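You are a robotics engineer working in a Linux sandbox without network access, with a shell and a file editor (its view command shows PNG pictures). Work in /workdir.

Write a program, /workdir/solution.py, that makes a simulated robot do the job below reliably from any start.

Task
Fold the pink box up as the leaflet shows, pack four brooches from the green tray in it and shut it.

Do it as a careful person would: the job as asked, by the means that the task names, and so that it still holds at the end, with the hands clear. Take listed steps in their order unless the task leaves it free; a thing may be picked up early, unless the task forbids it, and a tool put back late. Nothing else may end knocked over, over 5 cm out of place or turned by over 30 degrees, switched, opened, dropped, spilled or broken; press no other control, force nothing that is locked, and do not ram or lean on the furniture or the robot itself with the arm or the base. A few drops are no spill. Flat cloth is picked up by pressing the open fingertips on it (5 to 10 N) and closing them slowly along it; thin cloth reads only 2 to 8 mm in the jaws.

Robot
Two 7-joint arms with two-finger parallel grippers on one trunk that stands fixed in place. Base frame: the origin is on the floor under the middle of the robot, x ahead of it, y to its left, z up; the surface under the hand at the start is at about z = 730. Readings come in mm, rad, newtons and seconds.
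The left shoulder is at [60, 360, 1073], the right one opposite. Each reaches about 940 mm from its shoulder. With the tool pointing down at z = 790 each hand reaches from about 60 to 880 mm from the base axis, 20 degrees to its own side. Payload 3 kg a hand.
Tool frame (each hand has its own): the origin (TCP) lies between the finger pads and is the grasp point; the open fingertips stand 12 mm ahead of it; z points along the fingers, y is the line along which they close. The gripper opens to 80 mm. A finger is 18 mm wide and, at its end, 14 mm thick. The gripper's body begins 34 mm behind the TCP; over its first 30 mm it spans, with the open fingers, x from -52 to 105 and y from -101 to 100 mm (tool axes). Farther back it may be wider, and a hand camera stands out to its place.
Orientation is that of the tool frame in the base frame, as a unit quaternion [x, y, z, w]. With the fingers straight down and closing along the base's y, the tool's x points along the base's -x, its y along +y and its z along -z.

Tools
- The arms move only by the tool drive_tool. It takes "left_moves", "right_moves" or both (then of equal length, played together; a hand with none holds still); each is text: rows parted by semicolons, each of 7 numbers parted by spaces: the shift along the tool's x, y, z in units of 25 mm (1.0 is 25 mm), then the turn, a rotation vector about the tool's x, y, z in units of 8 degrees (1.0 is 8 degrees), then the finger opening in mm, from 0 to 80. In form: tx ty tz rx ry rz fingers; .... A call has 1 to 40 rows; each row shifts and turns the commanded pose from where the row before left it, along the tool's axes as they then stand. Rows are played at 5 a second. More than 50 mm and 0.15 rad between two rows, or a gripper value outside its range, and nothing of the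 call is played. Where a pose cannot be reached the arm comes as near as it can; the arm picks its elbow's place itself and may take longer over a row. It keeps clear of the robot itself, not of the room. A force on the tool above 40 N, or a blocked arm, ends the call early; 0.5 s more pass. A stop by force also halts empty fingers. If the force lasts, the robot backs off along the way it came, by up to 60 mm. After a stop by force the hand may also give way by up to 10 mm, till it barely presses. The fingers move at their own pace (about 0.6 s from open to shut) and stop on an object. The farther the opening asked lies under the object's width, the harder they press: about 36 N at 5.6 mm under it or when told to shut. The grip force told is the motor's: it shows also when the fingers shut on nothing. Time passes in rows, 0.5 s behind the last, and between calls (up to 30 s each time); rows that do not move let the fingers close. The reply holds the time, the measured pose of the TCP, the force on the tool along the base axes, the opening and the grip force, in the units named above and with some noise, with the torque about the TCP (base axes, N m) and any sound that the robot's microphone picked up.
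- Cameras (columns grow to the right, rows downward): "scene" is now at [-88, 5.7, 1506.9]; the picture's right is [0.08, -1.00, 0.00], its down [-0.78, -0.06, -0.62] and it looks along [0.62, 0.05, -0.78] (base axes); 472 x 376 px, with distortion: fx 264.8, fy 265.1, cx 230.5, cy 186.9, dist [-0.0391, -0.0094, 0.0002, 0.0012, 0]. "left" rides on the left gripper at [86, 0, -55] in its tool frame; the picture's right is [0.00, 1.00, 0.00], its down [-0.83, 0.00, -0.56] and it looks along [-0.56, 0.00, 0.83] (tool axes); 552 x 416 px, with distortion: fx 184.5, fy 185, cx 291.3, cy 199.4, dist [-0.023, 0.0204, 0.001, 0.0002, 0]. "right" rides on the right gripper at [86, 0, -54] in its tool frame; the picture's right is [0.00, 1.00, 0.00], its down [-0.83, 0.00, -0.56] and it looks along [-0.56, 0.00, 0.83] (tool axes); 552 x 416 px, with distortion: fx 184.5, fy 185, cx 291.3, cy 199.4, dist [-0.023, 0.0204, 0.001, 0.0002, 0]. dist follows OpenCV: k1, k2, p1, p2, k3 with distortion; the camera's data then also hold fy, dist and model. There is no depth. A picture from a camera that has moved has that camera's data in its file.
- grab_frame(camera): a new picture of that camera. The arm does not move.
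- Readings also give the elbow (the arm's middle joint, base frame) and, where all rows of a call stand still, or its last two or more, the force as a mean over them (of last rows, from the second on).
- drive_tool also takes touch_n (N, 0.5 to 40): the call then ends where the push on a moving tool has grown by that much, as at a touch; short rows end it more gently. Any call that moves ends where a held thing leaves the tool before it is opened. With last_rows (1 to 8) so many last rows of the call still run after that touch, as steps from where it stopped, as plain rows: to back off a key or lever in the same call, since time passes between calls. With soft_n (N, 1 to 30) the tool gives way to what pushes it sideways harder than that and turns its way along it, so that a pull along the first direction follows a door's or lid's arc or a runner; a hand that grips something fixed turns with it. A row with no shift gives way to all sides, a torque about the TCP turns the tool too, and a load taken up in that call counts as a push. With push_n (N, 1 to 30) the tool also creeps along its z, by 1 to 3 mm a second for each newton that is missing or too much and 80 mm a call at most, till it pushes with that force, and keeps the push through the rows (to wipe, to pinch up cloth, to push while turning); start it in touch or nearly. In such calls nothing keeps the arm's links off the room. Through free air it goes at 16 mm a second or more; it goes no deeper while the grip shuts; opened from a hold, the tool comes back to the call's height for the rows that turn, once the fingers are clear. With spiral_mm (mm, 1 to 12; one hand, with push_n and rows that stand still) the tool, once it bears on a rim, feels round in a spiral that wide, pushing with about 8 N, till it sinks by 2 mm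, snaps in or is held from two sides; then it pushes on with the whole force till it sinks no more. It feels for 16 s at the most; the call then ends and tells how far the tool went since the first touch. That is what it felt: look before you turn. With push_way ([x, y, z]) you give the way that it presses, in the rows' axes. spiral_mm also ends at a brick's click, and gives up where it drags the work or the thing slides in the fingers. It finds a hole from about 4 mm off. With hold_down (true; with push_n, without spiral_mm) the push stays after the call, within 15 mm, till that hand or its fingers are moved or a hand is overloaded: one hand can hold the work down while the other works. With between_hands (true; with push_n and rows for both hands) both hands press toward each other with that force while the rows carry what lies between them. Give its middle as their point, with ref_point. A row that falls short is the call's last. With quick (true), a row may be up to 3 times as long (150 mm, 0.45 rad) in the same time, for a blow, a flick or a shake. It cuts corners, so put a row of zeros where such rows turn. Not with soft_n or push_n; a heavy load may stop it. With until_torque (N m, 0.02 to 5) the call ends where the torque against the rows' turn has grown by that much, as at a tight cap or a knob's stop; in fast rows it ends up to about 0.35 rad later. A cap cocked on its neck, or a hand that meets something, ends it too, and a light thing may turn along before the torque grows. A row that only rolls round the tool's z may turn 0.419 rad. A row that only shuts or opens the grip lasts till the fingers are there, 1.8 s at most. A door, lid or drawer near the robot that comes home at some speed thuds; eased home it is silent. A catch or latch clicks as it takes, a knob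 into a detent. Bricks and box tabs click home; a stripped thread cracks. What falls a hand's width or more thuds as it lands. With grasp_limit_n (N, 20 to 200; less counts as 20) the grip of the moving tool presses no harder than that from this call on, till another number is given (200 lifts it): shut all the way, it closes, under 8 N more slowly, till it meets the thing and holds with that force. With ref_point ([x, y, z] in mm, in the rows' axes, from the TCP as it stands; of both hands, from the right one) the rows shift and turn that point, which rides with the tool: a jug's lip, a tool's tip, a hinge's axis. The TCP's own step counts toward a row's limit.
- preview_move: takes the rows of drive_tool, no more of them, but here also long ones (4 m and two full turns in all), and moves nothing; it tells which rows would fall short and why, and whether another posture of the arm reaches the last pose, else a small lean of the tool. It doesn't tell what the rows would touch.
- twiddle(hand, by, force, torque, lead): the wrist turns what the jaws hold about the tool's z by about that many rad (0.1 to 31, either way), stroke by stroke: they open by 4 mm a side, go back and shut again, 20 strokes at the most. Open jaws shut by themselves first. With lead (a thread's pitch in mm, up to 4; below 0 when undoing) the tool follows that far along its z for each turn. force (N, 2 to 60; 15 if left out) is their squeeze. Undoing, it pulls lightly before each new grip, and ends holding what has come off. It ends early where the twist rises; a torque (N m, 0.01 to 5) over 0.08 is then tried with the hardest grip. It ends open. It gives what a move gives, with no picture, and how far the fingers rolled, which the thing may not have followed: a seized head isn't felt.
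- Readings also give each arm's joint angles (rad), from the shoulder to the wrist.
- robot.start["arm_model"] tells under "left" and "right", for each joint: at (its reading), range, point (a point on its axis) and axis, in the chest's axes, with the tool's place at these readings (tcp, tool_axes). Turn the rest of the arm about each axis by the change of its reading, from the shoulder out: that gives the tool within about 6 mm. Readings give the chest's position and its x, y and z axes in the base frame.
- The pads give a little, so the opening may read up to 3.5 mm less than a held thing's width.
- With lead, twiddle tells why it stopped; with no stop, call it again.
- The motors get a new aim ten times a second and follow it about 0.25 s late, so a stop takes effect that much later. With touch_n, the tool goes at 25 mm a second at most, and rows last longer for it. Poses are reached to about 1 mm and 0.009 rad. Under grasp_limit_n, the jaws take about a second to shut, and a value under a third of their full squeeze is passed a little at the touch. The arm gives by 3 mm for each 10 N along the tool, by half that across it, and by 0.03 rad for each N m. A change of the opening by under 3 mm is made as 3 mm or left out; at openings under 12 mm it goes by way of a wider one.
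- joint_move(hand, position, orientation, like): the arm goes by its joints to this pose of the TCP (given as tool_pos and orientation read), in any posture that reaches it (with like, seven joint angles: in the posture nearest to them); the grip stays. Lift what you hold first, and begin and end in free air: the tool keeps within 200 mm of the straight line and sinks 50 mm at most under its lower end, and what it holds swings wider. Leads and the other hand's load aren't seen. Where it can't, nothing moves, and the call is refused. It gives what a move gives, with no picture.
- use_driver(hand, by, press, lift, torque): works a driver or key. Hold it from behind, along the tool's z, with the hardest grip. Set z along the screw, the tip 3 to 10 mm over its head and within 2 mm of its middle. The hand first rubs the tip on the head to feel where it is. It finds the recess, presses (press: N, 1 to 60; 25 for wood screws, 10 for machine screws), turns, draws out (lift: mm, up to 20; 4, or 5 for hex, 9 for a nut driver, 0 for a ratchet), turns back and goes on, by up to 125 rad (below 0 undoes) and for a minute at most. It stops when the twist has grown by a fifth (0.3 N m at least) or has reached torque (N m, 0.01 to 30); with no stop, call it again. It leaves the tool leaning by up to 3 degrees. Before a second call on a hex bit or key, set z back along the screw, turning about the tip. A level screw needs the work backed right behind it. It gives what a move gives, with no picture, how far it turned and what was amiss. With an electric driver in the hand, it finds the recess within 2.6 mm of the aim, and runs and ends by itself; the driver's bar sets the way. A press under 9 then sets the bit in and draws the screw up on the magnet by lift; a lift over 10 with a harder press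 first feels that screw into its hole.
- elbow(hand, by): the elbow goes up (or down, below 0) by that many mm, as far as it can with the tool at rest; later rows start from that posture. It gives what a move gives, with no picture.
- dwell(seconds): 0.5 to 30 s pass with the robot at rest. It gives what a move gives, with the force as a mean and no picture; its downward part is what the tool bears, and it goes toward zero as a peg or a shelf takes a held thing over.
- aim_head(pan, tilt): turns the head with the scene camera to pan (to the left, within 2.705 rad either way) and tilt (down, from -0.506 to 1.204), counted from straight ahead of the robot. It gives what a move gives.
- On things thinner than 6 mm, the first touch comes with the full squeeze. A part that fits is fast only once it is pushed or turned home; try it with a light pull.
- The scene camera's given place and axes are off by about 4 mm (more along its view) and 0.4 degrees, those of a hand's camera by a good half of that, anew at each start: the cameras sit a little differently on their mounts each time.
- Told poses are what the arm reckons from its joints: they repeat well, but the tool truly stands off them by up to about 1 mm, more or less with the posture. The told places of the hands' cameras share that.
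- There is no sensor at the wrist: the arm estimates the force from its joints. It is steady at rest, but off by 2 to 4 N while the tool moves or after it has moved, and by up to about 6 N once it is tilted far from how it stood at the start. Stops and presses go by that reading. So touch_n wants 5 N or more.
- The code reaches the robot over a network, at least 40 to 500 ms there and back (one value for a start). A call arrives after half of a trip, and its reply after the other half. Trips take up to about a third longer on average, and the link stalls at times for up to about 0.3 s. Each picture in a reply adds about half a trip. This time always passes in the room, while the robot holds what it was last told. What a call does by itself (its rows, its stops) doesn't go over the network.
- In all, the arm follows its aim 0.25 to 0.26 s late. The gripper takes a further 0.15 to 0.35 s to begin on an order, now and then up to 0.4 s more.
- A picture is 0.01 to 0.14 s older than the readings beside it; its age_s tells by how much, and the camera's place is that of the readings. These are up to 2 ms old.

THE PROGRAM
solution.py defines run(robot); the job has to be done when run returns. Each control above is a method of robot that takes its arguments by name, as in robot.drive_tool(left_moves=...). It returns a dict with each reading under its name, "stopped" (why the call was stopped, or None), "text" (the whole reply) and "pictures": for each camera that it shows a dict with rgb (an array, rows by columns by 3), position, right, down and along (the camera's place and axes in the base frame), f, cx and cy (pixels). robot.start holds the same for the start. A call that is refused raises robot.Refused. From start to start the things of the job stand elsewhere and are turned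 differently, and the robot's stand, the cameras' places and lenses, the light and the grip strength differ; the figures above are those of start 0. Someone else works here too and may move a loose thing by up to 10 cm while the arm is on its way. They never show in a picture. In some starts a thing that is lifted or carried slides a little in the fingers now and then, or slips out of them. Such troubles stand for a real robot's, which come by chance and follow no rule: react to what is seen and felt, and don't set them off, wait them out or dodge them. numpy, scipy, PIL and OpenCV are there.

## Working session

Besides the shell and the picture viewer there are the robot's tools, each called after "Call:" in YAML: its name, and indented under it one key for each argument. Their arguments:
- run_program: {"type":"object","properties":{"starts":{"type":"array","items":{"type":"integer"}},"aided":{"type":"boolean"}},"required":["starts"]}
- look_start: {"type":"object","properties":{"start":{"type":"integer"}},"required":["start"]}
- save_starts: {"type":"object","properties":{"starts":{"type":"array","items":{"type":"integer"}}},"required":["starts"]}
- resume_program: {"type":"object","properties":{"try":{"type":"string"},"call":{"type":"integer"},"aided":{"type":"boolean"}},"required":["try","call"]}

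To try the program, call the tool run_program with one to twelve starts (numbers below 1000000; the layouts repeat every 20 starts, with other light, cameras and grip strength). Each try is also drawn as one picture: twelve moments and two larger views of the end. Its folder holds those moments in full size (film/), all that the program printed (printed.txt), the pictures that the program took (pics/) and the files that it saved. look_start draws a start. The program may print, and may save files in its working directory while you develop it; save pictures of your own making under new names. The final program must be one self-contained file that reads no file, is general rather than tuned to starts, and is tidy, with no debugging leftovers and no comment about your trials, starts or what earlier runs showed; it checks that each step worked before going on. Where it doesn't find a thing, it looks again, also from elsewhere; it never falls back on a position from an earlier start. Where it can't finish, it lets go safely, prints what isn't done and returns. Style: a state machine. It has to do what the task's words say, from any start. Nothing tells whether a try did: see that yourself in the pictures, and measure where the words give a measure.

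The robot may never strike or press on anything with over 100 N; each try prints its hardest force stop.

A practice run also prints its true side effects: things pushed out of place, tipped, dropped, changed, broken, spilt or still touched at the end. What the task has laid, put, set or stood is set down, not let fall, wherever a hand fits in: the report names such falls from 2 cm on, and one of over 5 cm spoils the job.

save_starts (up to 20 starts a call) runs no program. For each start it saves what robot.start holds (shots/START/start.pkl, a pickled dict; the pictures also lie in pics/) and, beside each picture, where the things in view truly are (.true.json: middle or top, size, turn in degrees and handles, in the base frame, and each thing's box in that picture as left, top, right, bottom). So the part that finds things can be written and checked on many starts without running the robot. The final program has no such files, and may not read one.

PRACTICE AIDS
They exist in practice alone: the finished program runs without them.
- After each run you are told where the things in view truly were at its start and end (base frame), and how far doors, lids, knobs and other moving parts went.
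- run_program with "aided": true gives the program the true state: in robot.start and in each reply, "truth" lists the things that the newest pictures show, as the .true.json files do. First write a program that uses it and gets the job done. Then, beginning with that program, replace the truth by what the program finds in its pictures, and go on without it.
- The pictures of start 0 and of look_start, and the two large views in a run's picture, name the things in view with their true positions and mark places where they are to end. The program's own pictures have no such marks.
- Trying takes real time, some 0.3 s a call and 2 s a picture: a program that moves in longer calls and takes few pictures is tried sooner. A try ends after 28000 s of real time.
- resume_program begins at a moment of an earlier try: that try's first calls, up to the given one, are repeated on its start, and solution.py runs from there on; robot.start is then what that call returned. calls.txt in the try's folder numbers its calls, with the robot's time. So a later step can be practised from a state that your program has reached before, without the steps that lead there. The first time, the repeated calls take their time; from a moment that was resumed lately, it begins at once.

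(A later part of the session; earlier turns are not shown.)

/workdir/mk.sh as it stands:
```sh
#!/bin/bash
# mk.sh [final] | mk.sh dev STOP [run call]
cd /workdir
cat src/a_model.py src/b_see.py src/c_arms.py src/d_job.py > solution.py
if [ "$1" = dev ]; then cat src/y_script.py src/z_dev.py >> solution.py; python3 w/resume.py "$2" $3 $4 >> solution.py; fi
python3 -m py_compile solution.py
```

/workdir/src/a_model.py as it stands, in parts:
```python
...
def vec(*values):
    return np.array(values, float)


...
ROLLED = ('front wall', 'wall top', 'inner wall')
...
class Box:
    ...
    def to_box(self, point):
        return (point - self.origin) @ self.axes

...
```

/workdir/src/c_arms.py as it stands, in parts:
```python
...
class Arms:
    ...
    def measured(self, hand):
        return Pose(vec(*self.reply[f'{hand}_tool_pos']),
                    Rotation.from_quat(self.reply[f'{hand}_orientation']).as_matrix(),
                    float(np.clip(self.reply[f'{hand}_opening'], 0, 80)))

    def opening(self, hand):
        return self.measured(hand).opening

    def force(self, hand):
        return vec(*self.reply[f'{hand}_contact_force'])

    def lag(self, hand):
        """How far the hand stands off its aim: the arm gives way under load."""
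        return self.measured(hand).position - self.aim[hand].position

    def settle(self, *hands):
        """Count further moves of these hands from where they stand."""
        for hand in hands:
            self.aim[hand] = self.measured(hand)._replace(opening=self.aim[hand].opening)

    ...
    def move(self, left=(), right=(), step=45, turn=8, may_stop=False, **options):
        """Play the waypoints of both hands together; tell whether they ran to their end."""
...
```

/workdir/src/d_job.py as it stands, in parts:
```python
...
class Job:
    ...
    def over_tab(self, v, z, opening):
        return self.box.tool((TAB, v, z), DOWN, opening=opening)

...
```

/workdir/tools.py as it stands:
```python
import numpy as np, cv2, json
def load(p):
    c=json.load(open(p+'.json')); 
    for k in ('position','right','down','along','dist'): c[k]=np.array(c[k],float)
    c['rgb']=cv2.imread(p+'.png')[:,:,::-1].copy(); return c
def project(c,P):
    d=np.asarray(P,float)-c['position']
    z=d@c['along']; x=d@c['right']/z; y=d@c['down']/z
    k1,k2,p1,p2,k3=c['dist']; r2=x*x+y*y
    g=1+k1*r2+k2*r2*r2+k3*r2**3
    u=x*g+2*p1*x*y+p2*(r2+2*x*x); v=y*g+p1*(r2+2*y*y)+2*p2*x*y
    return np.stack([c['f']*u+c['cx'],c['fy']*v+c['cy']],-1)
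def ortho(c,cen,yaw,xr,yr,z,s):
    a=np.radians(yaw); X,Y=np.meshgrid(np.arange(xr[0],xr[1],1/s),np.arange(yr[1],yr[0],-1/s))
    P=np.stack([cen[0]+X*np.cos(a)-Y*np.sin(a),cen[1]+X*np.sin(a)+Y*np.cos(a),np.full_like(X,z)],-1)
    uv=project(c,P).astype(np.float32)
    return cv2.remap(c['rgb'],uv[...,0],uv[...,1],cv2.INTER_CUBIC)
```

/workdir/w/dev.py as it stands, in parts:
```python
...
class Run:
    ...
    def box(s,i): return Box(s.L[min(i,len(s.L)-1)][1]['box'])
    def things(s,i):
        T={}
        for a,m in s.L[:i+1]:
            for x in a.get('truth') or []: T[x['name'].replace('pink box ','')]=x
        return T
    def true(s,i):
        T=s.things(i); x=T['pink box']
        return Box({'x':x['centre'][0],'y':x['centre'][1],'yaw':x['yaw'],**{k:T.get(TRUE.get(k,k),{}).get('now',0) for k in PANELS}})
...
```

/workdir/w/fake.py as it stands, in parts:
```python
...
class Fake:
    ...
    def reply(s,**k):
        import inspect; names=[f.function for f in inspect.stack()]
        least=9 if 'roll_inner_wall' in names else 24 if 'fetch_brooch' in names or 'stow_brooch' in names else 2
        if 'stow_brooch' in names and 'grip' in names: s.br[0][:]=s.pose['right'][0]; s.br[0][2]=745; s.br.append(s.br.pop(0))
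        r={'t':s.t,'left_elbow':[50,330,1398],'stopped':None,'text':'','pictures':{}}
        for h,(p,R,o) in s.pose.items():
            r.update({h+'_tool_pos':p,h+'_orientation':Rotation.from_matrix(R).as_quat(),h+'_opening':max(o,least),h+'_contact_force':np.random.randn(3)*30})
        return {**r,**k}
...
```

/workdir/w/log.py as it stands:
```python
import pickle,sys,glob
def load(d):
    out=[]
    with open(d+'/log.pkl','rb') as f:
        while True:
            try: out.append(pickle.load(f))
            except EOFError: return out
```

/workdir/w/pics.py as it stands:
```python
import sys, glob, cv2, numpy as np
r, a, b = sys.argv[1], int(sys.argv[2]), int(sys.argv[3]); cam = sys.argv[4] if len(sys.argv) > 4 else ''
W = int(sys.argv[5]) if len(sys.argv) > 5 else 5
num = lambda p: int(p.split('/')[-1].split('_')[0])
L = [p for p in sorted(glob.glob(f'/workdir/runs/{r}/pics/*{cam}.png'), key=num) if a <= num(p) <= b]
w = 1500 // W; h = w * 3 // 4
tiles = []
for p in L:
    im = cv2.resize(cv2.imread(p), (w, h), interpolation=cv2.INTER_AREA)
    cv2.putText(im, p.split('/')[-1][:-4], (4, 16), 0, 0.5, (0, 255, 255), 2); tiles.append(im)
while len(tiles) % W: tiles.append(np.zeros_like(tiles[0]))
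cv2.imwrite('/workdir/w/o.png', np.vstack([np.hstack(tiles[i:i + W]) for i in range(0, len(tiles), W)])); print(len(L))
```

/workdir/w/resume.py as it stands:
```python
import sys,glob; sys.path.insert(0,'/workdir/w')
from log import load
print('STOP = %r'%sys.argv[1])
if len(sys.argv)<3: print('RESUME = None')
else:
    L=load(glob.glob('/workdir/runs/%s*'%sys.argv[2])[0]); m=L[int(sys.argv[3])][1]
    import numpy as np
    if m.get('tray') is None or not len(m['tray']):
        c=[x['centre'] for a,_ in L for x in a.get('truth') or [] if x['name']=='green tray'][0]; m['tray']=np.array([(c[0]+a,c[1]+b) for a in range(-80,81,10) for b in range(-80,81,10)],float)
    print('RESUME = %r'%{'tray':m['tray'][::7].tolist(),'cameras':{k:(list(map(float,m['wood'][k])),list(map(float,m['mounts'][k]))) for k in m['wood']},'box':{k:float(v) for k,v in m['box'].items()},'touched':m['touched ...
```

Call:
run_program:
  starts: [113,114,115,116,117]
  aided: true

```text
start 113: the program ran to its end; ended at 664 s after 366 calls; force stops 0; side effects: none; picture: runs/074_start113/film.png
truly, at the start (base frame, mm): pink box middle [552.0, 282.0, 731.0], turned 9.0 degrees; brooch middle [594.0, -96.0, 746.0], turned 163.0 degrees; pink box inside top [552.0, 284.0, 733.0], turned 9.0 degrees; brooch middle [616.0, 7.0, 746.0], turned -157.0 degrees; brooch middle [553.0, -33.0, 746.0], turned 123.0 degrees; brooch middle [657.0, -56.0, 746.0], turned -117.0 degrees; green tray middle [606.0, -44.0, 735.0], turned -57.0 degrees; pink t-shirt middle [876.0, -109.0, 762.0], its own corners (two of the hem, then the upper outer ends) [[955.0, -104.0, 731.0], [883.0, -113.0, 731.0], [827.0, -11.0, 731.0], [931.0, -186.0, 731.0]], the middle of its top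 edge [792.0, -87.0, 735.0], 21% lying open; pink box right side middle [657.0, 299.0, 731.0], turned to -0.0 degrees (shut 90.0, open 0.0); box leaflet middle [842.0, 336.0, 863.0], turned -72.0 degrees; pink box right back ear middle [642.0, 393.0, 731.0], turned to 0.0 degrees (shut 90.0, open 0.0); pink box back wall middle [537.0, 377.0, 731.0], turned to -0.0 degrees (shut 90.0, open 0.0); pink box inner wall middle [576.0, 132.0, 731.0], turned to 0.0 degrees (shut 90.0, open 0.0); pink box right front ear middle [672.0, 202.0, 731.0], turned to -0.0 degrees (shut 90.0, open 0.0); pink box front wall middle [567.0, 187.0, 731.0], turned to -0.0 degrees (shut 90.0, open 0.0); pink box wall top middle [572.0, 159.0, 731.0], turned to -0.0 degrees (shut 90.0, open 0.0)
truly, at the end (base frame, mm): pink box lid middle [439.0, 164.0, 779.0], turned to 94.1 degrees (shut 90.0, open 0.0); pink box wall top middle [436.0, 88.0, 781.0], turned to 80.0 degrees (shut 90.0, open 0.0); pink box front wall middle [436.0, 85.0, 756.0], turned to 89.5 degrees (shut 90.0, open 0.0); pink box back wall middle [441.0, 229.0, 756.0], turned to 87.5 degrees (shut 90.0, open 0.0); pink box inner wall middle [436.0, 92.0, 758.0], turned to 99.0 degrees (shut 90.0, open 0.0); pink box right side middle [520.0, 154.0, 756.0], turned to 89.6 degrees (shut 90.0, open 0.0); pink box left side middle [357.0, 159.0, 756.0], turned to 89.6 degrees (shut 90.0, open 0.0); green tray middle [606.0, -44.0, 735.0], turned -57.0 degrees; box leaflet middle [842.0, 336.0, 863.0], turned -72.0 degrees
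truly, parts that move: pink box right side turns from 90 (shut) to 0 (open) degrees: -0 at the start, -0 to 149.6 on the way, 89.6 at the end; pink box right back ear turns from 90 (shut) to 0 (open) degrees: 0 at the start, -37 to 172 on the way, 89.4 at the end; pink box back wall turns from 90 (shut) to 0 (open) degrees: -0 at the start, -0.1 to 90.5 on the way, 87.5 at the end; pink box inner wall turns from 90 (shut) to 0 (open) degrees: 0 at the start, 0 to 111.3 on the way, 99 at the end; pink box right front ear turns from 90 (shut) to 0 (open) degrees: -0 at the start, -37 to 158.7 on the way, 89.6 at the end; pink box front wall turns from 90 (shut) to 0 (open) degrees: -0 at the start, -0 to 91.6 on the way, 89.5 at the end; pink box wall top turns from 90 (shut) to 0 (open) degrees: -0 at the start, -0.1 to 83.1 on the way, 80 at the end; pink box lid flap turns from 90 (shut) to 0 (open) degrees: 0 at the start, 0 to 138.8 on the way, 85.6 at the end
The box is folded, packed and shut.
slide_blank*2 stow_brooch0*2

start 114: the program ran to its end; ended at 735 s after 364 calls; force stops 0; side effects: none; picture: runs/074_start114/film.png
truly, at the start (base frame, mm): pink box middle [668.0, 213.0, 731.0], turned 11.0 degrees; brooch middle [640.0, -199.0, 746.0], turned 139.0 degrees; pink box inside top [667.0, 215.0, 733.0], turned 11.0 degrees; brooch middle [602.0, -264.0, 746.0], turned 179.0 degrees; brooch middle [576.0, -161.0, 746.0], turned 59.0 degrees; brooch middle [537.0, -225.0, 746.0], turned 99.0 degrees; green tray middle [589.0, -213.0, 735.0], turned -121.0 degrees; pink box left side middle [563.0, 193.0, 731.0], turned to -0.0 degrees (shut 90.0, open 0.0); pink box left back ear middle [546.0, 287.0, 731.0], turned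 to 0.0 degrees (shut 90.0, open 0.0); pink box left front ear middle [582.0, 97.0, 731.0], turned to -0.0 degrees (shut 90.0, open 0.0); pink box left lid wing middle [538.0, 382.0, 731.0], turned to 0.0 degrees (shut 90.0, open 0.0); pink box back wall middle [650.0, 308.0, 731.0], turned to -0.0 degrees (shut 90.0, open 0.0); pink box front wall middle [686.0, 119.0, 731.0], turned to -0.0 degrees (shut 90.0, open 0.0); pink box wall top middle [691.0, 91.0, 731.0], turned to -0.0 degrees (shut 90.0, open 0.0); pink box inner wall middle [696.0, 64.0, 731.0], turned to 0.0 degrees (shut 90.0, open 0.0); pink box lid middle [632.0, 397.0, 731.0], turned to 0.0 degrees (shut 90.0, open 0.0)
truly, at the end (base frame, mm): pink box lid middle [535.0, 98.0, 778.0], turned to 94.5 degrees (shut 90.0, open 0.0); pink box wall top middle [534.0, 23.0, 781.0], turned to 84.8 degrees (shut 90.0, open 0.0); pink box front wall middle [534.0, 19.0, 756.0], turned to 89.4 degrees (shut 90.0, open 0.0); pink box back wall middle [535.0, 164.0, 756.0], turned to 87.6 degrees (shut 90.0, open 0.0); pink box inner wall middle [534.0, 26.0, 757.0], turned to 94.3 degrees (shut 90.0, open 0.0); green tray middle [589.0, -213.0, 735.0], turned -121.0 degrees; pink box left lid wing middle [458.0, 96.0, 759.0], turned to 90.1 degrees (shut 90.0, open 0.0); pink box left side middle [453.0, 92.0, 756.0], turned to 89.7 degrees (shut 90.0, open 0.0); pink box right side middle [616.0, 90.0, 756.0], turned to 89.7 degrees (shut 90.0, open 0.0); box leaflet middle [931.0, 150.0, 863.0], turned -75.0 degrees
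truly, parts that move: pink box left side turns from 90 (shut) to 0 (open) degrees: -0 at the start, -0.3 to 152.5 on the way, 89.7 at the end; pink box left back ear turns from 90 (shut) to 0 (open) degrees: 0 at the start, -47.9 to 172 on the way, 89.9 at the end; pink box left front ear turns from 90 (shut) to 0 (open) degrees: -0 at the start, -47.9 to 158.2 on the way, 89.6 at the end; pink box left lid wing turns from 90 (shut) to 0 (open) degrees: 0 at the start, 0 to 172 on the way, 90.1 at the end; pink box back wall turns from 90 (shut) to 0 (open) degrees: -0 at the start, -0.1 to 90.5 on the way, 87.6 at the end; pink box front wall turns from 90 (shut) to 0 (open) degrees: -0 at the start, -0 to 91.2 on the way, 89.4 at the end; pink box wall top turns from 90 (shut) to 0 (open) degrees: -0 at the start, -0.1 to 90.6 on the way, 84.8 at the end; pink box inner wall turns from 90 (shut) to 0 (open) degrees: 0 at the start, 0 to 105.9 on the way, 94.3 at the end
The box is folded, packed and shut.
slide_blank*2

start 115: the program ran to its end; ended at 640 s after 362 calls; force stops 0; side effects: none; picture: runs/074_start115/film.png
truly, at the start (base frame, mm): pink box middle [595.0, 214.0, 731.0], turned -11.0 degrees; brooch middle [587.0, -83.0, 746.0], turned -28.0 degrees; pink box inside top [595.0, 216.0, 733.0], turned -11.0 degrees; brooch middle [627.0, -147.0, 746.0], turned -108.0 degrees; brooch middle [563.0, -187.0, 746.0], turned -148.0 degrees; brooch middle [523.0, -123.0, 746.0], turned -68.0 degrees; pink box back wall middle [613.0, 309.0, 731.0], turned to -0.0 degrees (shut 90.0, open 0.0); pink box left back ear middle [509.0, 328.0, 731.0], turned to 0.0 degrees (shut 90.0, open 0.0); pink box left side middle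 [490.0, 234.0, 731.0], turned to -0.0 degrees (shut 90.0, open 0.0); pink box lid middle [630.0, 398.0, 731.0], turned to 0.0 degrees (shut 90.0, open 0.0); pink box left lid wing middle [537.0, 419.0, 731.0], turned to 0.0 degrees (shut 90.0, open 0.0); pink box right back ear middle [717.0, 288.0, 731.0], turned to 0.0 degrees (shut 90.0, open 0.0); pink box right side middle [699.0, 194.0, 731.0], turned to -0.0 degrees (shut 90.0, open 0.0); pink box right lid wing middle [724.0, 383.0, 731.0], turned to 0.0 degrees (shut 90.0, open 0.0); green tray middle [575.0, -134.0, 735.0], turned 32.0 degrees; pink box front wall middle [576.0, 120.0, 731.0], turned to -0.0 degrees (shut 90.0, open 0.0)
truly, at the end (base frame, mm): pink box lid middle [493.0, 99.0, 778.0], turned to 94.1 degrees (shut 90.0, open 0.0); pink box wall top middle [491.0, 23.0, 781.0], turned to 79.3 degrees (shut 90.0, open 0.0); pink box front wall middle [491.0, 20.0, 756.0], turned to 89.5 degrees (shut 90.0, open 0.0); pink box back wall middle [495.0, 164.0, 756.0], turned to 87.6 degrees (shut 90.0, open 0.0); green tray middle [575.0, -134.0, 735.0], turned 32.0 degrees; pink box inner wall middle [491.0, 27.0, 758.0], turned to 99.8 degrees (shut 90.0, open 0.0); pink box right side middle [574.0, 89.0, 756.0], turned to 89.6 degrees (shut 90.0, open 0.0); pink box left side middle [411.0, 94.0, 756.0], turned to 89.8 degrees (shut 90.0, open 0.0); box leaflet middle [892.0, 288.0, 863.0], turned -84.0 degrees
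truly, parts that move: pink box back wall turns from 90 (shut) to 0 (open) degrees: -0 at the start, -0.4 to 90.6 on the way, 87.6 at the end; pink box left back ear turns from 90 (shut) to 0 (open) degrees: 0 at the start, -43.9 to 172 on the way, 90.2 at the end; pink box left side turns from 90 (shut) to 0 (open) degrees: -0 at the start, -0 to 151.4 on the way, 89.8 at the end; pink box lid turns from 90 (shut) to 0 (open) degrees: 0 at the start, -0.2 to 94.1 on the way, 94.1 at the end; pink box left lid wing turns from 90 (shut) to 0 (open) degrees: 0 at the start, 0 to 172 on the way, 88 at the end; pink box right back ear turns from 90 (shut) to 0 (open) degrees: 0 at the start, -36.8 to 172 on the way, 90.1 at the end; pink box right side turns from 90 (shut) to 0 (open) degrees: -0 at the start, -0 to 149.5 on the way, 89.6 at the end; pink box right lid wing turns from 90 (shut) to 0 (open) degrees: 0 at the start, 0 to 172 on the way, 88.2 at the end
The box is folded, packed and shut.
slide_blank*2

start 116: the program ran to its end; ended at 674 s after 366 calls; force stops 0; side effects: none; picture: runs/074_start116/film.png
truly, at the start (base frame, mm): pink box middle [560.0, 203.0, 731.0], turned 2.0 degrees; brooch middle [474.0, -41.0, 746.0], turned -95.0 degrees; pink box inside top [560.0, 205.0, 733.0], turned 2.0 degrees; brooch middle [480.0, -115.0, 746.0], turned -175.0 degrees; brooch middle [555.0, -108.0, 746.0], turned -135.0 degrees; brooch middle [549.0, -34.0, 746.0], turned -55.0 degrees; pink box lid middle [554.0, 390.0, 731.0], turned to 0.0 degrees (shut 90.0, open 0.0); pink box back wall middle [557.0, 299.0, 731.0], turned to -0.0 degrees (shut 90.0, open 0.0); pink box right lid wing middle [649.0, 396.0,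 731.0], turned to 0.0 degrees (shut 90.0, open 0.0); pink box right back ear middle [663.0, 302.0, 731.0], turned to 0.0 degrees (shut 90.0, open 0.0); green tray middle [514.0, -74.0, 735.0], turned 5.0 degrees; box leaflet middle [824.0, 321.0, 863.0], turned -82.0 degrees; pink box lid flap middle [551.0, 477.0, 731.0], turned to 0.0 degrees (shut 90.0, open 0.0); pink box left lid wing middle [458.0, 390.0, 731.0], turned to 0.0 degrees (shut 90.0, open 0.0); pink box left back ear middle [451.0, 295.0, 731.0], turned to 0.0 degrees (shut 90.0, open 0.0); pink t-shirt middle [876.0, -159.0, 762.0], its own corners (two of the hem, then the upper outer ends) [[955.0, -155.0, 731.0], [883.0, -163.0, 731.0], [827.0, -61.0, 731.0], [931.0, -236.0, 731.0]], the middle of its top edge [792.0, -137.0, 735.0], 21% lying open
truly, at the end (base frame, mm): pink box lid middle [432.0, 134.0, 779.0], turned to 94.1 degrees (shut 90.0, open 0.0); pink box wall top middle [430.0, 58.0, 781.0], turned to 84.9 degrees (shut 90.0, open 0.0); pink box front wall middle [430.0, 55.0, 756.0], turned to 89.4 degrees (shut 90.0, open 0.0); pink box back wall middle [434.0, 199.0, 756.0], turned to 87.5 degrees (shut 90.0, open 0.0); green tray middle [514.0, -74.0, 735.0], turned 5.0 degrees; pink box inner wall middle [430.0, 62.0, 757.0], turned to 94.2 degrees (shut 90.0, open 0.0); pink box lid flap middle [430.0, 66.0, 757.0], turned to 85.6 degrees (shut 90.0, open 0.0); pink box left side middle [350.0, 129.0, 756.0], turned to 89.6 degrees (shut 90.0, open 0.0); pink box right side middle [513.0, 124.0, 756.0], turned to 89.6 degrees (shut 90.0, open 0.0); box leaflet middle [824.0, 321.0, 863.0], turned -82.0 degrees
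truly, parts that move: pink box lid turns from 90 (shut) to 0 (open) degrees: 0 at the start, -0.2 to 94.1 on the way, 94.1 at the end; pink box back wall turns from 90 (shut) to 0 (open) degrees: -0 at the start, -0.1 to 90.5 on the way, 87.5 at the end; pink box right lid wing turns from 90 (shut) to 0 (open) degrees: 0 at the start, 0 to 172 on the way, 89 at the end; pink box right back ear turns from 90 (shut) to 0 (open) degrees: 0 at the start, -44.1 to 172 on the way, 89.4 at the end; pink box lid flap turns from 90 (shut) to 0 (open) degrees: 0 at the start, 0 to 138.8 on the way, 85.6 at the end; pink box left lid wing turns from 90 (shut) to 0 (open) degrees: 0 at the start, 0 to 172 on the way, 88.3 at the end; pink box left back ear turns from 90 (shut) to 0 (open) degrees: 0 at the start, -51.2 to 172 on the way, 89.4 at the end; pink box front wall turns from 90 (shut) to 0 (open) degrees: -0 at the start, -0 to 91.1 on the way, 89.4 at the end
The box is folded, packed and shut.
slide_blank*2 stow_brooch0*2

start 117: the program ran to its end; ended at 625 s after 351 calls; force stops 0; side effects: none; picture: runs/074_start117/film.png
truly, at the start (base frame, mm): pink box middle [526.0, 114.0, 731.0], turned -5.0 degrees; brooch middle [626.0, -287.0, 746.0], turned 38.0 degrees; pink box inside top [526.0, 115.0, 733.0], turned -5.0 degrees; brooch middle [676.0, -232.0, 746.0], turned -42.0 degrees; brooch middle [570.0, -237.0, 746.0], turned 78.0 degrees; brooch middle [620.0, -181.0, 746.0], turned -2.0 degrees; pink box front wall middle [517.0, 18.0, 731.0], turned to -0.0 degrees (shut 90.0, open 0.0); pink box left side middle [420.0, 123.0, 731.0], turned to -0.0 degrees (shut 90.0, open 0.0); pink box left front ear middle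 [411.0, 26.0, 731.0], turned to -0.0 degrees (shut 90.0, open 0.0); pink box wall top middle [514.0, -10.0, 731.0], turned to -0.0 degrees (shut 90.0, open 0.0); green tray middle [623.0, -234.0, 735.0], turned 138.0 degrees; pink box inner wall middle [512.0, -37.0, 731.0], turned to 0.0 degrees (shut 90.0, open 0.0); pink box back wall middle [534.0, 210.0, 731.0], turned to -0.0 degrees (shut 90.0, open 0.0); pink box right side middle [631.0, 104.0, 731.0], turned to -0.0 degrees (shut 90.0, open 0.0); pink box right front ear middle [622.0, 7.0, 731.0], turned to -0.0 degrees (shut 90.0, open 0.0); pink box left back ear middle [429.0, 219.0, 731.0], turned to 0.0 degrees (shut 90.0, open 0.0)
truly, at the end (base frame, mm): pink box lid middle [485.0, 99.0, 779.0], turned to 93.8 degrees (shut 90.0, open 0.0); pink box wall top middle [484.0, 24.0, 781.0], turned to 86.4 degrees (shut 90.0, open 0.0); pink box front wall middle [484.0, 21.0, 756.0], turned to 89.4 degrees (shut 90.0, open 0.0); pink box back wall middle [487.0, 165.0, 756.0], turned to 87.5 degrees (shut 90.0, open 0.0); pink box inner wall middle [484.0, 28.0, 757.0], turned to 92.8 degrees (shut 90.0, open 0.0); pink box lid flap middle [484.0, 32.0, 757.0], turned to 85.9 degrees (shut 90.0, open 0.0); pink box left side middle [404.0, 94.0, 756.0], turned to 89.6 degrees (shut 90.0, open 0.0); pink box right side middle [567.0, 91.0, 756.0], turned to 89.6 degrees (shut 90.0, open 0.0); green tray middle [623.0, -234.0, 735.0], turned 138.0 degrees; box leaflet middle [878.0, 152.0, 863.0], turned -95.0 degrees
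truly, parts that move: pink box front wall turns from 90 (shut) to 0 (open) degrees: -0 at the start, -0 to 91.1 on the way, 89.4 at the end; pink box left side turns from 90 (shut) to 0 (open) degrees: -0 at the start, -0.1 to 151.7 on the way, 89.6 at the end; pink box left front ear turns from 90 (shut) to 0 (open) degrees: -0 at the start, -45.2 to 161.4 on the way, 89.6 at the end; pink box wall top turns from 90 (shut) to 0 (open) degrees: -0 at the start, -0.1 to 98.1 on the way, 86.4 at the end; pink box inner wall turns from 90 (shut) to 0 (open) degrees: 0 at the start, 0 to 108.8 on the way, 92.8 at the end; pink box back wall turns from 90 (shut) to 0 (open) degrees: -0 at the start, -0.2 to 90.5 on the way, 87.5 at the end; pink box right side turns from 90 (shut) to 0 (open) degrees: -0 at the start, -0 to 149.6 on the way, 89.6 at the end; pink box right front ear turns from 90 (shut) to 0 (open) degrees: -0 at the start, -37.2 to 161.7 on the way, 89.6 at the end
The box is folded, packed and shut.
```

```bash
cd /workdir/w && cat > st.py <<'EOF'
from dev import *
for r in sys.argv[1:]:
    R=Run(r); print('==',r)
    lines=open(R.d+'/dev.txt').read().split('\n')
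    k=[i for i,l in enumerate(lines) if 'lock_front' in l][-1]
    a,b=(int(lines[j].split()[0][1:]) for j in (k,k+1))
    for i in range(a+11,b-4):
        x,m=R.L[i]
        if m['call']!='drive_tool': continue
        T=R.things(i); t=R.true(i); box=R.box(i)
        nxt=R.L[i+1][1]['aim']['right']
        p=t.to_box(vec(*x['right_tool_pos']))
        print(i,'aimz %.1f'%(nxt[0][2]-742),'pos',p-vec(0,0,12),'F',vec(*x['right_contact_force']),'o',x['right_opening'],[T[k]['now'] for k in ROLLED],'tilt',T['pink box']['tilt'],str(x.get('heard'))[:40],(x['stopped'] or '')[:30])
EOF
python3 st.py 074_start113 074_start115 074_start117 074_start116
```

```text
== 074_start113
148 aimz 31.3 pos [ 43.1 -62.   34.8] F [1.3 1.1 4.2] o 38.9 [89.9, 60.2, 62.2] tilt 0 None 
149 aimz 15.7 pos [ 43.3 -59.4  15.9] F [-0.5 -0.6  2. ] o 30.9 [87.9, 73.7, 78.0] tilt 0 None 
150 aimz 15.0 pos [ 43.7 -68.2  14.6] F [-0.2  0.8  2. ] o 9.0 [90.0, 68.7, 111.3] tilt 0 None 
151 aimz 6.0 pos [ 43.6 -66.8   8.7] F [-1.7 -1.4  6.9] o 13.3 [89.6, 67.6, 107.4] tilt 0 None 
152 aimz 2.0 pos [ 42.7 -65.9   8.2] F [-2.3 -2.5 13.2] o 13.3 [90.1, 69.2, 105.5] tilt 0 None 
153 aimz -2.0 pos [ 43.7 -67.3   8.1] F [-2.6 -6.2 19.8] o 12.1 [90.5, 68.9, 109.4] tilt 0 None 
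154 aimz -5.0 pos [ 43.8 -66.9   6.6] F [-3.6 -3.3 22.5] o 12.2 [90.5, 82.8, 96.3] tilt 0 click, click 
155 aimz 90.0 pos [ 43.5 -67.7  88.2] F [ 0.4 -0.1 -1.4] o 79.9 [89.5, 83.1, 96.0] tilt 0 None 
== 074_start115
149 aimz 31.3 pos [ 42.7 -64.   45.2] F [-4.4 -7.7 24.4] o 39.3 [91.4, 52.2, 47.9] tilt 0 None 
150 aimz 15.7 pos [ 41.3 -60.2  18.1] F [-0.7 -0.1  4.4] o 28.9 [88.0, 85.4, 66.1] tilt 0 None 
151 aimz 15.0 pos [ 41.9 -68.4  17.7] F [-2.   1.3  4.4] o 8.9 [90.0, 73.0, 107.2] tilt 0 None 
152 aimz 6.0 pos [ 41.8 -68.6   7.4] F [-1.1 -0.4  4.8] o 12.0 [89.7, 73.6, 105.2] tilt 0 None 
153 aimz 2.0 pos [ 42.4 -67.2   6.5] F [-3.4 -2.3 11. ] o 12.2 [90.2, 80.3, 98.7] tilt 0 click, click 
154 aimz -2.0 pos [ 42.6 -67.    6.3] F [-3.1 -2.5 16.1] o 12.5 [90.3, 80.7, 98.4] tilt 0 None 
155 aimz -5.0 pos [ 41.7 -66.8   6.3] F [-5.3 -3.3 21.9] o 12.7 [90.5, 81.0, 98.1] tilt 0 None 
156 aimz 90.0 pos [ 41.6 -68.   89.3] F [-0.9  0.2  0. ] o 79.8 [89.5, 81.2, 97.8] tilt 0 None 
== 074_start117
139 aimz 31.3 pos [ 41.2 -57.8  33.8] F [-0.5 -1.2  4.1] o 36.8 [90.6, 86.5, 30.6] tilt 0 None 
140 aimz 15.7 pos [ 41.1 -57.6  18.4] F [ 0.5 -0.3  4.3] o 30.0 [90.6, 98.1, 48.9] tilt 0 None 
141 aimz 15.0 pos [ 41.7 -63.8  18.1] F [-0.8  0.9  5.4] o 17.8 [90.1, 81.1, 83.5] tilt 0 None 
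142 aimz 10.0 pos [ 42.  -62.3  11.1] F [-1.6 -2.3  3.4] o 22.4 [88.7, 87.8, 75.2] tilt 0 None 
143 aimz 10.0 pos [ 41.8 -67.9  11.1] F [-3.9 -1.5  5.5] o 9.0 [89.9, 71.3, 108.8] tilt 0 None 
144 aimz 6.0 pos [ 42.5 -68.    6.9] F [-1.8 -2.2  3.3] o 12.0 [89.5, 79.4, 99.6] tilt 0 None 
145 aimz 2.0 pos [ 42.9 -67.2   6.4] F [-3.6 -2.7 10.1] o 12.0 [90.2, 81.4, 97.7] tilt 0 click, click 
146 aimz -2.0 pos [ 43.2 -66.5   5.9] F [-6.5 -5.8 17.9] o 12.2 [90.5, 85.3, 93.8] tilt 0 None 
147 aimz -5.0 pos [ 43.3 -66.4   5.6] F [-6.2 -6.3 24.3] o 12.3 [90.5, 88.2, 91.0] tilt 0 None 
148 aimz 90.0 pos [ 42.5 -67.9  88.9] F [-0.2  0.8 -1.3] o 79.9 [89.4, 88.3, 90.9] tilt 0 None 
== 074_start116
148 aimz 31.3 pos [ 42.7 -58.7  35. ] F [-0.5 -0.8  4.8] o 37.0 [90.7, 72.0, 45.8] tilt 0 None 
149 aimz 15.7 pos [ 41.8 -58.5  17.4] F [0.9 1.  1.9] o 31.2 [88.4, 97.0, 50.5] tilt 0 None 
150 aimz 15.0 pos [ 42.  -65.2  17.7] F [-0.5  0.   4.4] o 15.4 [90.0, 75.0, 93.8] tilt 0 None 
151 aimz 10.0 pos [ 41.8 -64.   11.8] F [ 1.2 -1.2  2.8] o 20.9 [88.6, 81.0, 84.3] tilt 0 None 
152 aimz 10.0 pos [ 42.6 -68.4  10.9] F [0.4 1.4 1. ] o 9.0 [89.8, 74.5, 105.8] tilt 0 None 
153 aimz 6.0 pos [ 41.2 -67.8   7.2] F [0.  0.2 1.5] o 12.1 [89.6, 76.9, 102.1] tilt 0 None 
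154 aimz 2.0 pos [ 41.4 -66.8   6.5] F [-2.1 -0.8  8. ] o 12.1 [90.4, 80.9, 98.2] tilt 0 click, click 
155 aimz -2.0 pos [ 41.7 -66.4   6.4] F [-4.4 -3.7 15.2] o 12.5 [90.5, 81.5, 97.6] tilt 0 None 
156 aimz -5.0 pos [ 42.2 -67.1   5.9] F [-3.4 -2.8 19.3] o 12.8 [90.5, 85.1, 94.1] tilt 0 None 
157 aimz 90.0 pos [ 41.2 -68.2  89.9] F [0.  0.8 0.8] o 79.6 [89.4, 86.1, 93.1] tilt 0 None 
```

```bash
cd /workdir && cat > src/y_script.py <<'EOF'


def script(job, r):
    arms = job.arms; move = arms.move
    def say(tag):
        T = r.truth
        print(tag, 'F', arms.force('right') @ job.box.axes, 'o', arms.opening('right'), 'z %.1f' % (job.box.to_box(arms.measured('right').position)[2] - 12), 'lag', arms.lag('right'), [T[k]['now'] for k in ROLLED], arms.clicks, (arms.reply['stopped'] or '')[30:60])
    def jaws(z, opening, rows=1):
        return [job.over_tab(-67.5, z, opening)] * rows
    arms.move(right=jaws(10, 12.5, 2), step=2); say('up')
    arms.settle('right')
    for z in (2, -2, -5, -7, -9):
        arms.move(right=jaws(z, 12.5, 2), step=2, may_stop=True); say(z)
    arms.move(right=jaws(-9, 0, 3), step=2, may_stop=True); say('shut')
    arms.move(right=jaws(-9, 12.5, 3), step=2, may_stop=True); say('open')
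    arms.move(right=jaws(10, 12.5, 2), step=2); say('up')
EOF
./mk.sh dev script 074_start115 155
```

```text
(no output)
```

Call:
resume_program:
  try: "074_start115"
  call: 156
  aided: true

```text
start 115: the program ran to its end; ended at 299 s after 9 calls; force stops 1, the hardest at 43 N; side effects: brooch box inner is still touched; brooch box roll is still touched; picture: runs/075_start115/film.png
truly, at the start (base frame, mm): pink box middle [595.0, 214.0, 731.0], turned -11.0 degrees; brooch middle [587.0, -83.0, 746.0], turned -28.0 degrees; pink box inside top [595.0, 216.0, 733.0], turned -11.0 degrees; brooch middle [627.0, -147.0, 746.0], turned -108.0 degrees; brooch middle [563.0, -187.0, 746.0], turned -148.0 degrees; brooch middle [523.0, -123.0, 746.0], turned -68.0 degrees; pink box back wall middle [613.0, 309.0, 731.0], turned to -0.0 degrees (shut 90.0, open 0.0); pink box left back ear middle [509.0, 328.0, 731.0], turned to 0.0 degrees (shut 90.0, open 0.0); pink box left side middle [490.0, 234.0, 731.0], turned to -0.0 degrees (shut 90.0, open 0.0); pink box lid middle [630.0, 398.0, 731.0], turned to 0.0 degrees (shut 90.0, open 0.0); pink box left lid wing middle [537.0, 419.0, 731.0], turned to 0.0 degrees (shut 90.0, open 0.0); pink box right back ear middle [717.0, 288.0, 731.0], turned to 0.0 degrees (shut 90.0, open 0.0); pink box right side middle [699.0, 194.0, 731.0], turned to -0.0 degrees (shut 90.0, open 0.0); pink box right lid wing middle [724.0, 383.0, 731.0], turned to 0.0 degrees (shut 90.0, open 0.0); green tray middle [575.0, -134.0, 735.0], turned 32.0 degrees; pink box front wall middle [576.0, 120.0, 731.0], turned to -0.0 degrees (shut 90.0, open 0.0)
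truly, at the end (base frame, mm): pink box middle [501.0, 224.0, 733.0], turned 0.0 degrees; brooch middle [587.0, -83.0, 746.0], turned -28.0 degrees; pink box inside top [501.0, 226.0, 734.0], turned 0.0 degrees; brooch middle [627.0, -147.0, 746.0], turned -108.0 degrees; brooch middle [563.0, -187.0, 746.0], turned -148.0 degrees; brooch middle [523.0, -123.0, 746.0], turned -68.0 degrees; pink box right front ear middle [553.0, 155.0, 756.0], turned to 89.6 degrees (shut 90.0, open 0.0); pink box front wall middle [500.0, 152.0, 756.0], turned to 89.5 degrees (shut 90.0, open 0.0); pink box inner wall middle [500.0, 159.0, 756.0], turned to 89.4 degrees (shut 90.0, open 0.0); pink box wall top middle [500.0, 155.0, 780.0], turned to 90.7 degrees (shut 90.0, open 0.0); pink box right side middle [582.0, 223.0, 758.0], turned to 89.3 degrees (shut 90.0, open 0.0); pink box left front ear middle [447.0, 156.0, 756.0], turned to 89.6 degrees (shut 90.0, open 0.0); pink box right lid wing middle [598.0, 414.0, 735.0], turned to 0.2 degrees (shut 90.0, open 0.0); pink box right back ear middle [555.0, 292.0, 759.0], turned to 89.4 degrees (shut 90.0, open 0.0); pink box left side middle [419.0, 224.0, 758.0], turned to 89.3 degrees (shut 90.0, open 0.0); pink box lid middle [502.0, 411.0, 735.0], turned to -0.1 degrees (shut 90.0, open 0.0)
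truly, parts that move: pink box back wall turns from 90 (shut) to 0 (open) degrees: -0 at the start, -0.1 to 0.3 on the way, 0 at the end; pink box left back ear turns from 90 (shut) to 0 (open) degrees: 0 at the start, -43.9 to 172 on the way, 93.1 at the end; pink box left side turns from 90 (shut) to 0 (open) degrees: -0 at the start, -0 to 151.4 on the way, 89.3 at the end; pink box lid turns from 90 (shut) to 0 (open) degrees: 0 at the start, -0.3 to 0 on the way, -0.1 at the end; pink box left lid wing turns from 90 (shut) to 0 (open) degrees: 0 at the start, 0 to 0.2 on the way, 0.2 at the end; pink box right back ear turns from 90 (shut) to 0 (open) degrees: 0 at the start, -36.8 to 172 on the way, 89.4 at the end; pink box right side turns from 90 (shut) to 0 (open) degrees: -0 at the start, -0 to 149.5 on the way, 89.3 at the end; pink box right lid wing turns from 90 (shut) to 0 (open) degrees: 0 at the start, 0 to 0.3 on the way, 0.2 at the end
up F [-3.  1. 15.] o 12.0 z 6.4 lag [ 0.3  0.8 -3.6] [89.7, 81.6, 97.5] 0 
2 F [-3.2 -1.7 21.7] o 12.2 z 6.0 lag [0.4 1.  4. ] [90.1, 83.9, 95.2] 0 
-2 F [-4.9 -0.9 26.9] o 12.3 z 5.3 lag [0.6 1.1 7.3] [90.1, 88.7, 90.5] 0 
-5 F [-7.  -3.1 32.9] o 12.7 z 5.2 lag [ 0.8  1.4 10.2] [90.5, 89.2, 89.9] 0 
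-7 F [-8.6 -5.2 37. ] o 12.7 z 5.2 lag [ 0.9  1.6 12.2] [90.5, 89.5, 89.7] 0 
-9 F [-1.3 -1.5  5. ] o 12.0 z 5.6 lag [0. 0. 0.] [89.8, 90.2, 89.0] 0  the force on the tool passed 
shut F [-3.8 -6.6 28.8] o 9.1 z 5.5 lag [ 2.4  2.  14.5] [89.7, 90.4, 90.2] 0 
open F [-1.1 -0.8 -0.7] o 12.2 z 5.7 lag [0. 0. 0.] [89.4, 89.7, 89.5] 0 
up F [ 4.7  2.3 16.4] o 12.3 z 5.3 lag [ 1.5  0.6 -4.7] [89.5, 90.7, 89.4] 0
```

```bash
cd /workdir && for d in runs/06[0169]_start* runs/074_start*; do echo "$(basename $d) edge $(tail -1 $d/dev.txt | awk '{print $NF}') | $(tail -1 $d/printed.txt)"; done; for d in runs/07[23]_start*; do echo -n "$(basename $d):$(wc -l < $d/calls.txt) "; done
```

```text
060_start0 edge  | {'scene': array([0., 0., 0., 0., 0., 0.]), 'right': array([ 1.7,  1.9,  3.4, -0. , -0.1,  0.5]), 'left': array([ 4.7, -1. , -4. ,  0.2,  0.3,  0.2])} 338.0
060_start1 edge  | {'scene': array([0., 0., 0., 0., 0., 0.]), 'right': array([ 0.7,  0. , -0.2, -0. ,  0. ,  0.2]), 'left': array([1.6, 0.4, 2.9, 0.1, 0.2, 0.1])} 330.0
060_start10 edge  | {'scene': array([0., 0., 0., 0., 0., 0.]), 'right': array([ 1.4,  4.2,  6.5, -0.5,  0.1,  0.4]), 'left': array([4.3, 0.5, 5.9, 0.1, 0.1, 0.6])} 440.0
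060_start13 edge  | {'scene': array([0., 0., 0., 0., 0., 0.]), 'right': array([ 0.3,  2.7, -3.7, -0.4, -0.3,  0.8]), 'left': array([1.8, 2.3, 0.3, 0.1, 0.1, 1.2])} 334.0
060_start16 edge  | {'scene': array([0., 0., 0., 0., 0., 0.]), 'right': array([ 4.3,  3.4, -0.6,  0. ,  0. , -0.1]), 'left': array([ 2. ,  3. ,  0.4, -0.5,  0.2,  0. ])} 334.0
060_start3 edge  | {'scene': array([0., 0., 0., 0., 0., 0.]), 'right': array([0., 0., 0., 0., 0., 0.]), 'left': array([0., 0., 0., 0., 0., 0.])} 426.0
060_start4 edge  | {'scene': array([0., 0., 0., 0., 0., 0.]), 'right': array([ 2.1,  1.7,  4.4, -0.3, -0. ,  0.4]), 'left': array([ 1.7,  2. ,  2.3, -0.1,  0.2,  0.4])} 332.0
060_start7 edge  | {'scene': array([0., 0., 0., 0., 0., 0.]), 'right': array([-0. ,  2.3, -0.3, -0.3, -0.1,  0.5]), 'left': array([3.9, 0.8, 3.8, 0.2, 0.2, 0.6])} 332.0
061_start1 edge 332.0 | slide_blank*2 lock_front*2
061_start13 edge 332.0 | slide_blank*2
061_start2 edge 376.0 | slide_blank*2
061_start3 edge 424.0 | survey*8 slide_blank*2 fold_ear1-1*2 lock_front*6 slide_box*2
061_start5 edge 338.0 | slide_blank*4
061_start6 edge 336.0 | slide_blank*2
061_start8 edge 382.0 | slide_blank*2 fold_flap*7 stow_brooch0*2
061_start9 edge 332.0 | slide_blank*2 stow_brooch0*2
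066_start23 edge 430.0 | slide_blank*2
066_start28 edge 398.0 | slide_blank*2
066_start31 edge 386.0 | slide_blank*3 lock_front*2 stow_brooch2*2
066_start32 edge 376.0 | slide_blank*2
066_start34 edge 430.0 | slide_blank*2
066_start35 edge 378.0 | survey*8 slide_blank*2 lock_front*2
066_start37 edge 396.0 | 
066_start38 edge 344.0 | survey*8 slide_blank*2
066_start39 edge 434.0 | slide_blank*2 press_tabs*2
069_start31 edge 386.0 | slide_blank*3
069_start35 edge 380.0 | slide_blank*2
069_start38 edge 348.0 | slide_blank*2
069_start39 edge 434.0 | slide_blank*2
069_start40 edge 330.0 | slide_blank*2 press_tabs*2
069_start44 edge 332.0 | slide_blank*2
069_start47 edge 330.0 | slide_blank*2
069_start50 edge 440.0 | 
074_start113 edge 336.0 | slide_blank*2 stow_brooch0*2
074_start114 edge 430.0 | slide_blank*2
074_start115 edge 392.0 | slide_blank*2
074_start116 edge 328.0 | slide_blank*2 stow_brooch0*2
074_start117 edge 382.0 | 
072_start100:351 072_start101:360 072_start102:362 072_start103:367 072_start104:364 072_start105:376 072_start106:358 072_start107:368 072_start108:361 072_start109:365 073_start110:377 073_start111:359 073_start112:368 073_start113:427 073_start114:395 073_start115:428 073_start116:368 073_start117:355 073_start118:360 073_start119:360 tail: cannot open 'runs/060_start0/dev.txt' for reading: No such file or directory
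tail: cannot open 'runs/060_start1/dev.txt' for reading: No such file or directory
tail: cannot open 'runs/060_start10/dev.txt' for reading: No such file or directory
tail: cannot open 'runs/060_start13/dev.txt' for reading: No such file or directory
tail: cannot open 'runs/060_start16/dev.txt' for reading: No such file or directory
tail: cannot open 'runs/060_start3/dev.txt' for reading: No such file or directory
tail: cannot open 'runs/060_start4/dev.txt' for reading: No such file or directory
tail: cannot open 'runs/060_start7/dev.txt' for reading: No such file or directory
```

```bash
cd /workdir && python3 w/pics.py 073_start115 69 132 '' 3; sed -n 58,110p runs/073_start115/calls.txt | awk '{printf "%s:%s%s ", $1, $2, ($4=="grab_frame"?"G":"")}'
```

```text
8
58:103.8 59:105.6 60:107.6 61:109.8 62:111.7 63:113.5 64:114.2 65:115.2 66:116.2 67:117.2 68:118.3 69:119.1 70:122.3 71:124.3 72:126.6 73:129.0 74:135.8 75:139.1 76:140.5 77:143.4 78:145.0 79:145.1G 80:145.2G 81:150.2 82:150.3G 83:151.6 84:153.1 85:155.1 86:157.3 87:159.2 88:161.0 89:162.0 90:162.9 91:163.9 92:164.7 93:165.6 94:166.4 95:167.2 96:167.9 97:171.1 98:173.1 99:175.4 100:177.8 101:184.6 102:188.0 103:189.3 104:192.3 105:193.9 106:193.9G 107:194.1G 108:207.4 109:208.4 110:208.5G 
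```

View /workdir/w/o.png

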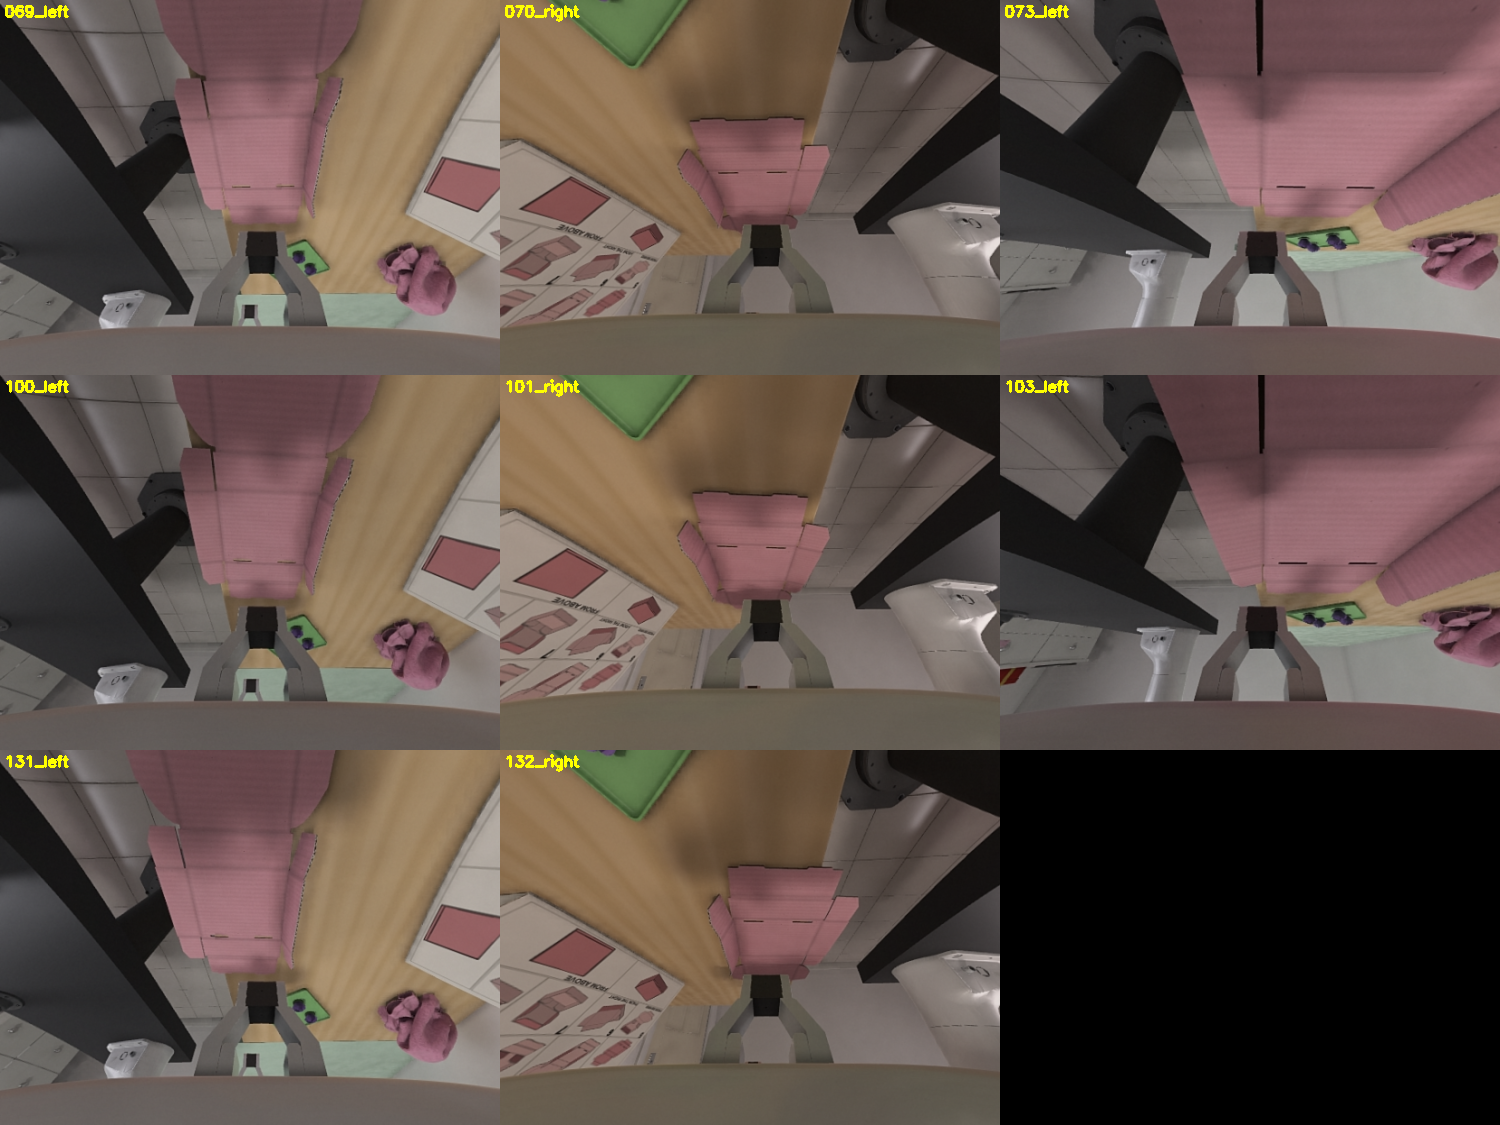

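```bash
cd /workdir && sed -n 50,58p runs/073_start115/calls.txt; cut -c1-150 runs/074_start115/dev.txt | head -6; cat w/tr.py w/resume.py
```

```text
50 91.2 s drive_tool
51 92.5 s drive_tool
52 95.6 s drive_tool
53 97.2 s drive_tool
54 97.3 s grab_frame
55 97.4 s grab_frame
56 102.5 s drive_tool
57 102.5 s grab_frame
58 103.8 s drive_tool
[12 t23] slide_blank m-1.0 a-1.00 true 595 214 y-11 err -0.4 -1.5 0.4 |
[22 t40] slide_blank m0.0 a0.99 true 510 220 y-3 err -0.8 -2.1 -0.3 |
[32 t52] fold_side 1 m0.0 a0.98 true 498 220 y-1 err -0.8 -2.0 -0.4 |
[56 t97] fold_side -1 m0.0 a0.92 true 496 222 y0 err -0.7 -2.6 0.5 | fs 82/82 fbe -17/-18 ffe -19/-18
[82 t145] fold_ear 1 -1 m0.0 a0.98 true 500 222 y-1 err -0.1 -1.9 -0.2 | fs 82/82 fbe -17/-18 ffe -19/-18 ns 83/82 nbe -21/-22 nfe -23/-22
[96 t170] fold_ear 1 1 m0.0 a0.96 true 499 222 y-1 err 0.5 -2.6 -0.0 | fs 82/82 fbe -17/-18 ffe 97/86 ns 83/82 nbe -21/-22 nfe -23/-22
from dev import *
# tr.py run from to hand keys
R=Run(sys.argv[1]); a0,a1=int(sys.argv[2]),int(sys.argv[3]); hands=sys.argv[4]; keys=[k for k in PANELS if (''.join(w[0] for w in k.split()) if ' ' in k else k) in sys.argv[5:]]
f=lambda v:'['+' '.join('%.1f'%x for x in v)+']'
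for i in range(a0,min(a1+1,len(R.L))):
    a,m=R.L[i]
    if m['call']=='grab_frame': print(i+1,'pic'); continue
    B=R.box(i); s='%d'%(i+1)
    for h in ('left','right'):
        if h[0] in hands:
            Q=Rotation.from_quat(a[h+'_orientation']).as_matrix()
            s+=' %s %s F%s o%.1f'%(h[0],f(B.to_box(vec(*a[h+'_tool_pos'])+12*Q[:,2])),f(vec(*a[h+'_contact_force'])@B.axes),a[h+'_opening'])
    if a.get('truth') is not None:
        T=R.true(i); s+=' | %.0f %.0f %.0f '%(*B.to_box(T.origin)[:2],T['yaw']-B['yaw'])+' '.join('%.0f'%T[k] for k in keys)
    print(s,(a['stopped'] or '')[:50],'click'*a['text'].count('click'))
import sys,glob; sys.path.insert(0,'/workdir/w')
from log import load
print('STOP = %r'%sys.argv[1])
if len(sys.argv)<3: print('RESUME = None')
else:
    L=load(glob.glob('/workdir/runs/%s*'%sys.argv[2])[0]); m=L[int(sys.argv[3])][1]
    import numpy as np
    if m.get('tray') is None or not len(m['tray']):
        c=[x['centre'] for a,_ in L for x in a.get('truth') or [] if x['name']=='green tray'][0]; m['tray']=np.array([(c[0]+a,c[1]+b) for a in range(-80,81,10) for b in range(-80,81,10)],float)
    print('RESUME = %r'%{'tray':m['tray'][::7].tolist(),'cameras':{k:(list(map(float,m['wood'][k])),list(map(float,m['mounts'][k]))) for k in m['wood']},'box':{k:float(v) for k,v in m['box'].items()},'touched':m['touched'],'edge':m.get('edge',0)})
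```

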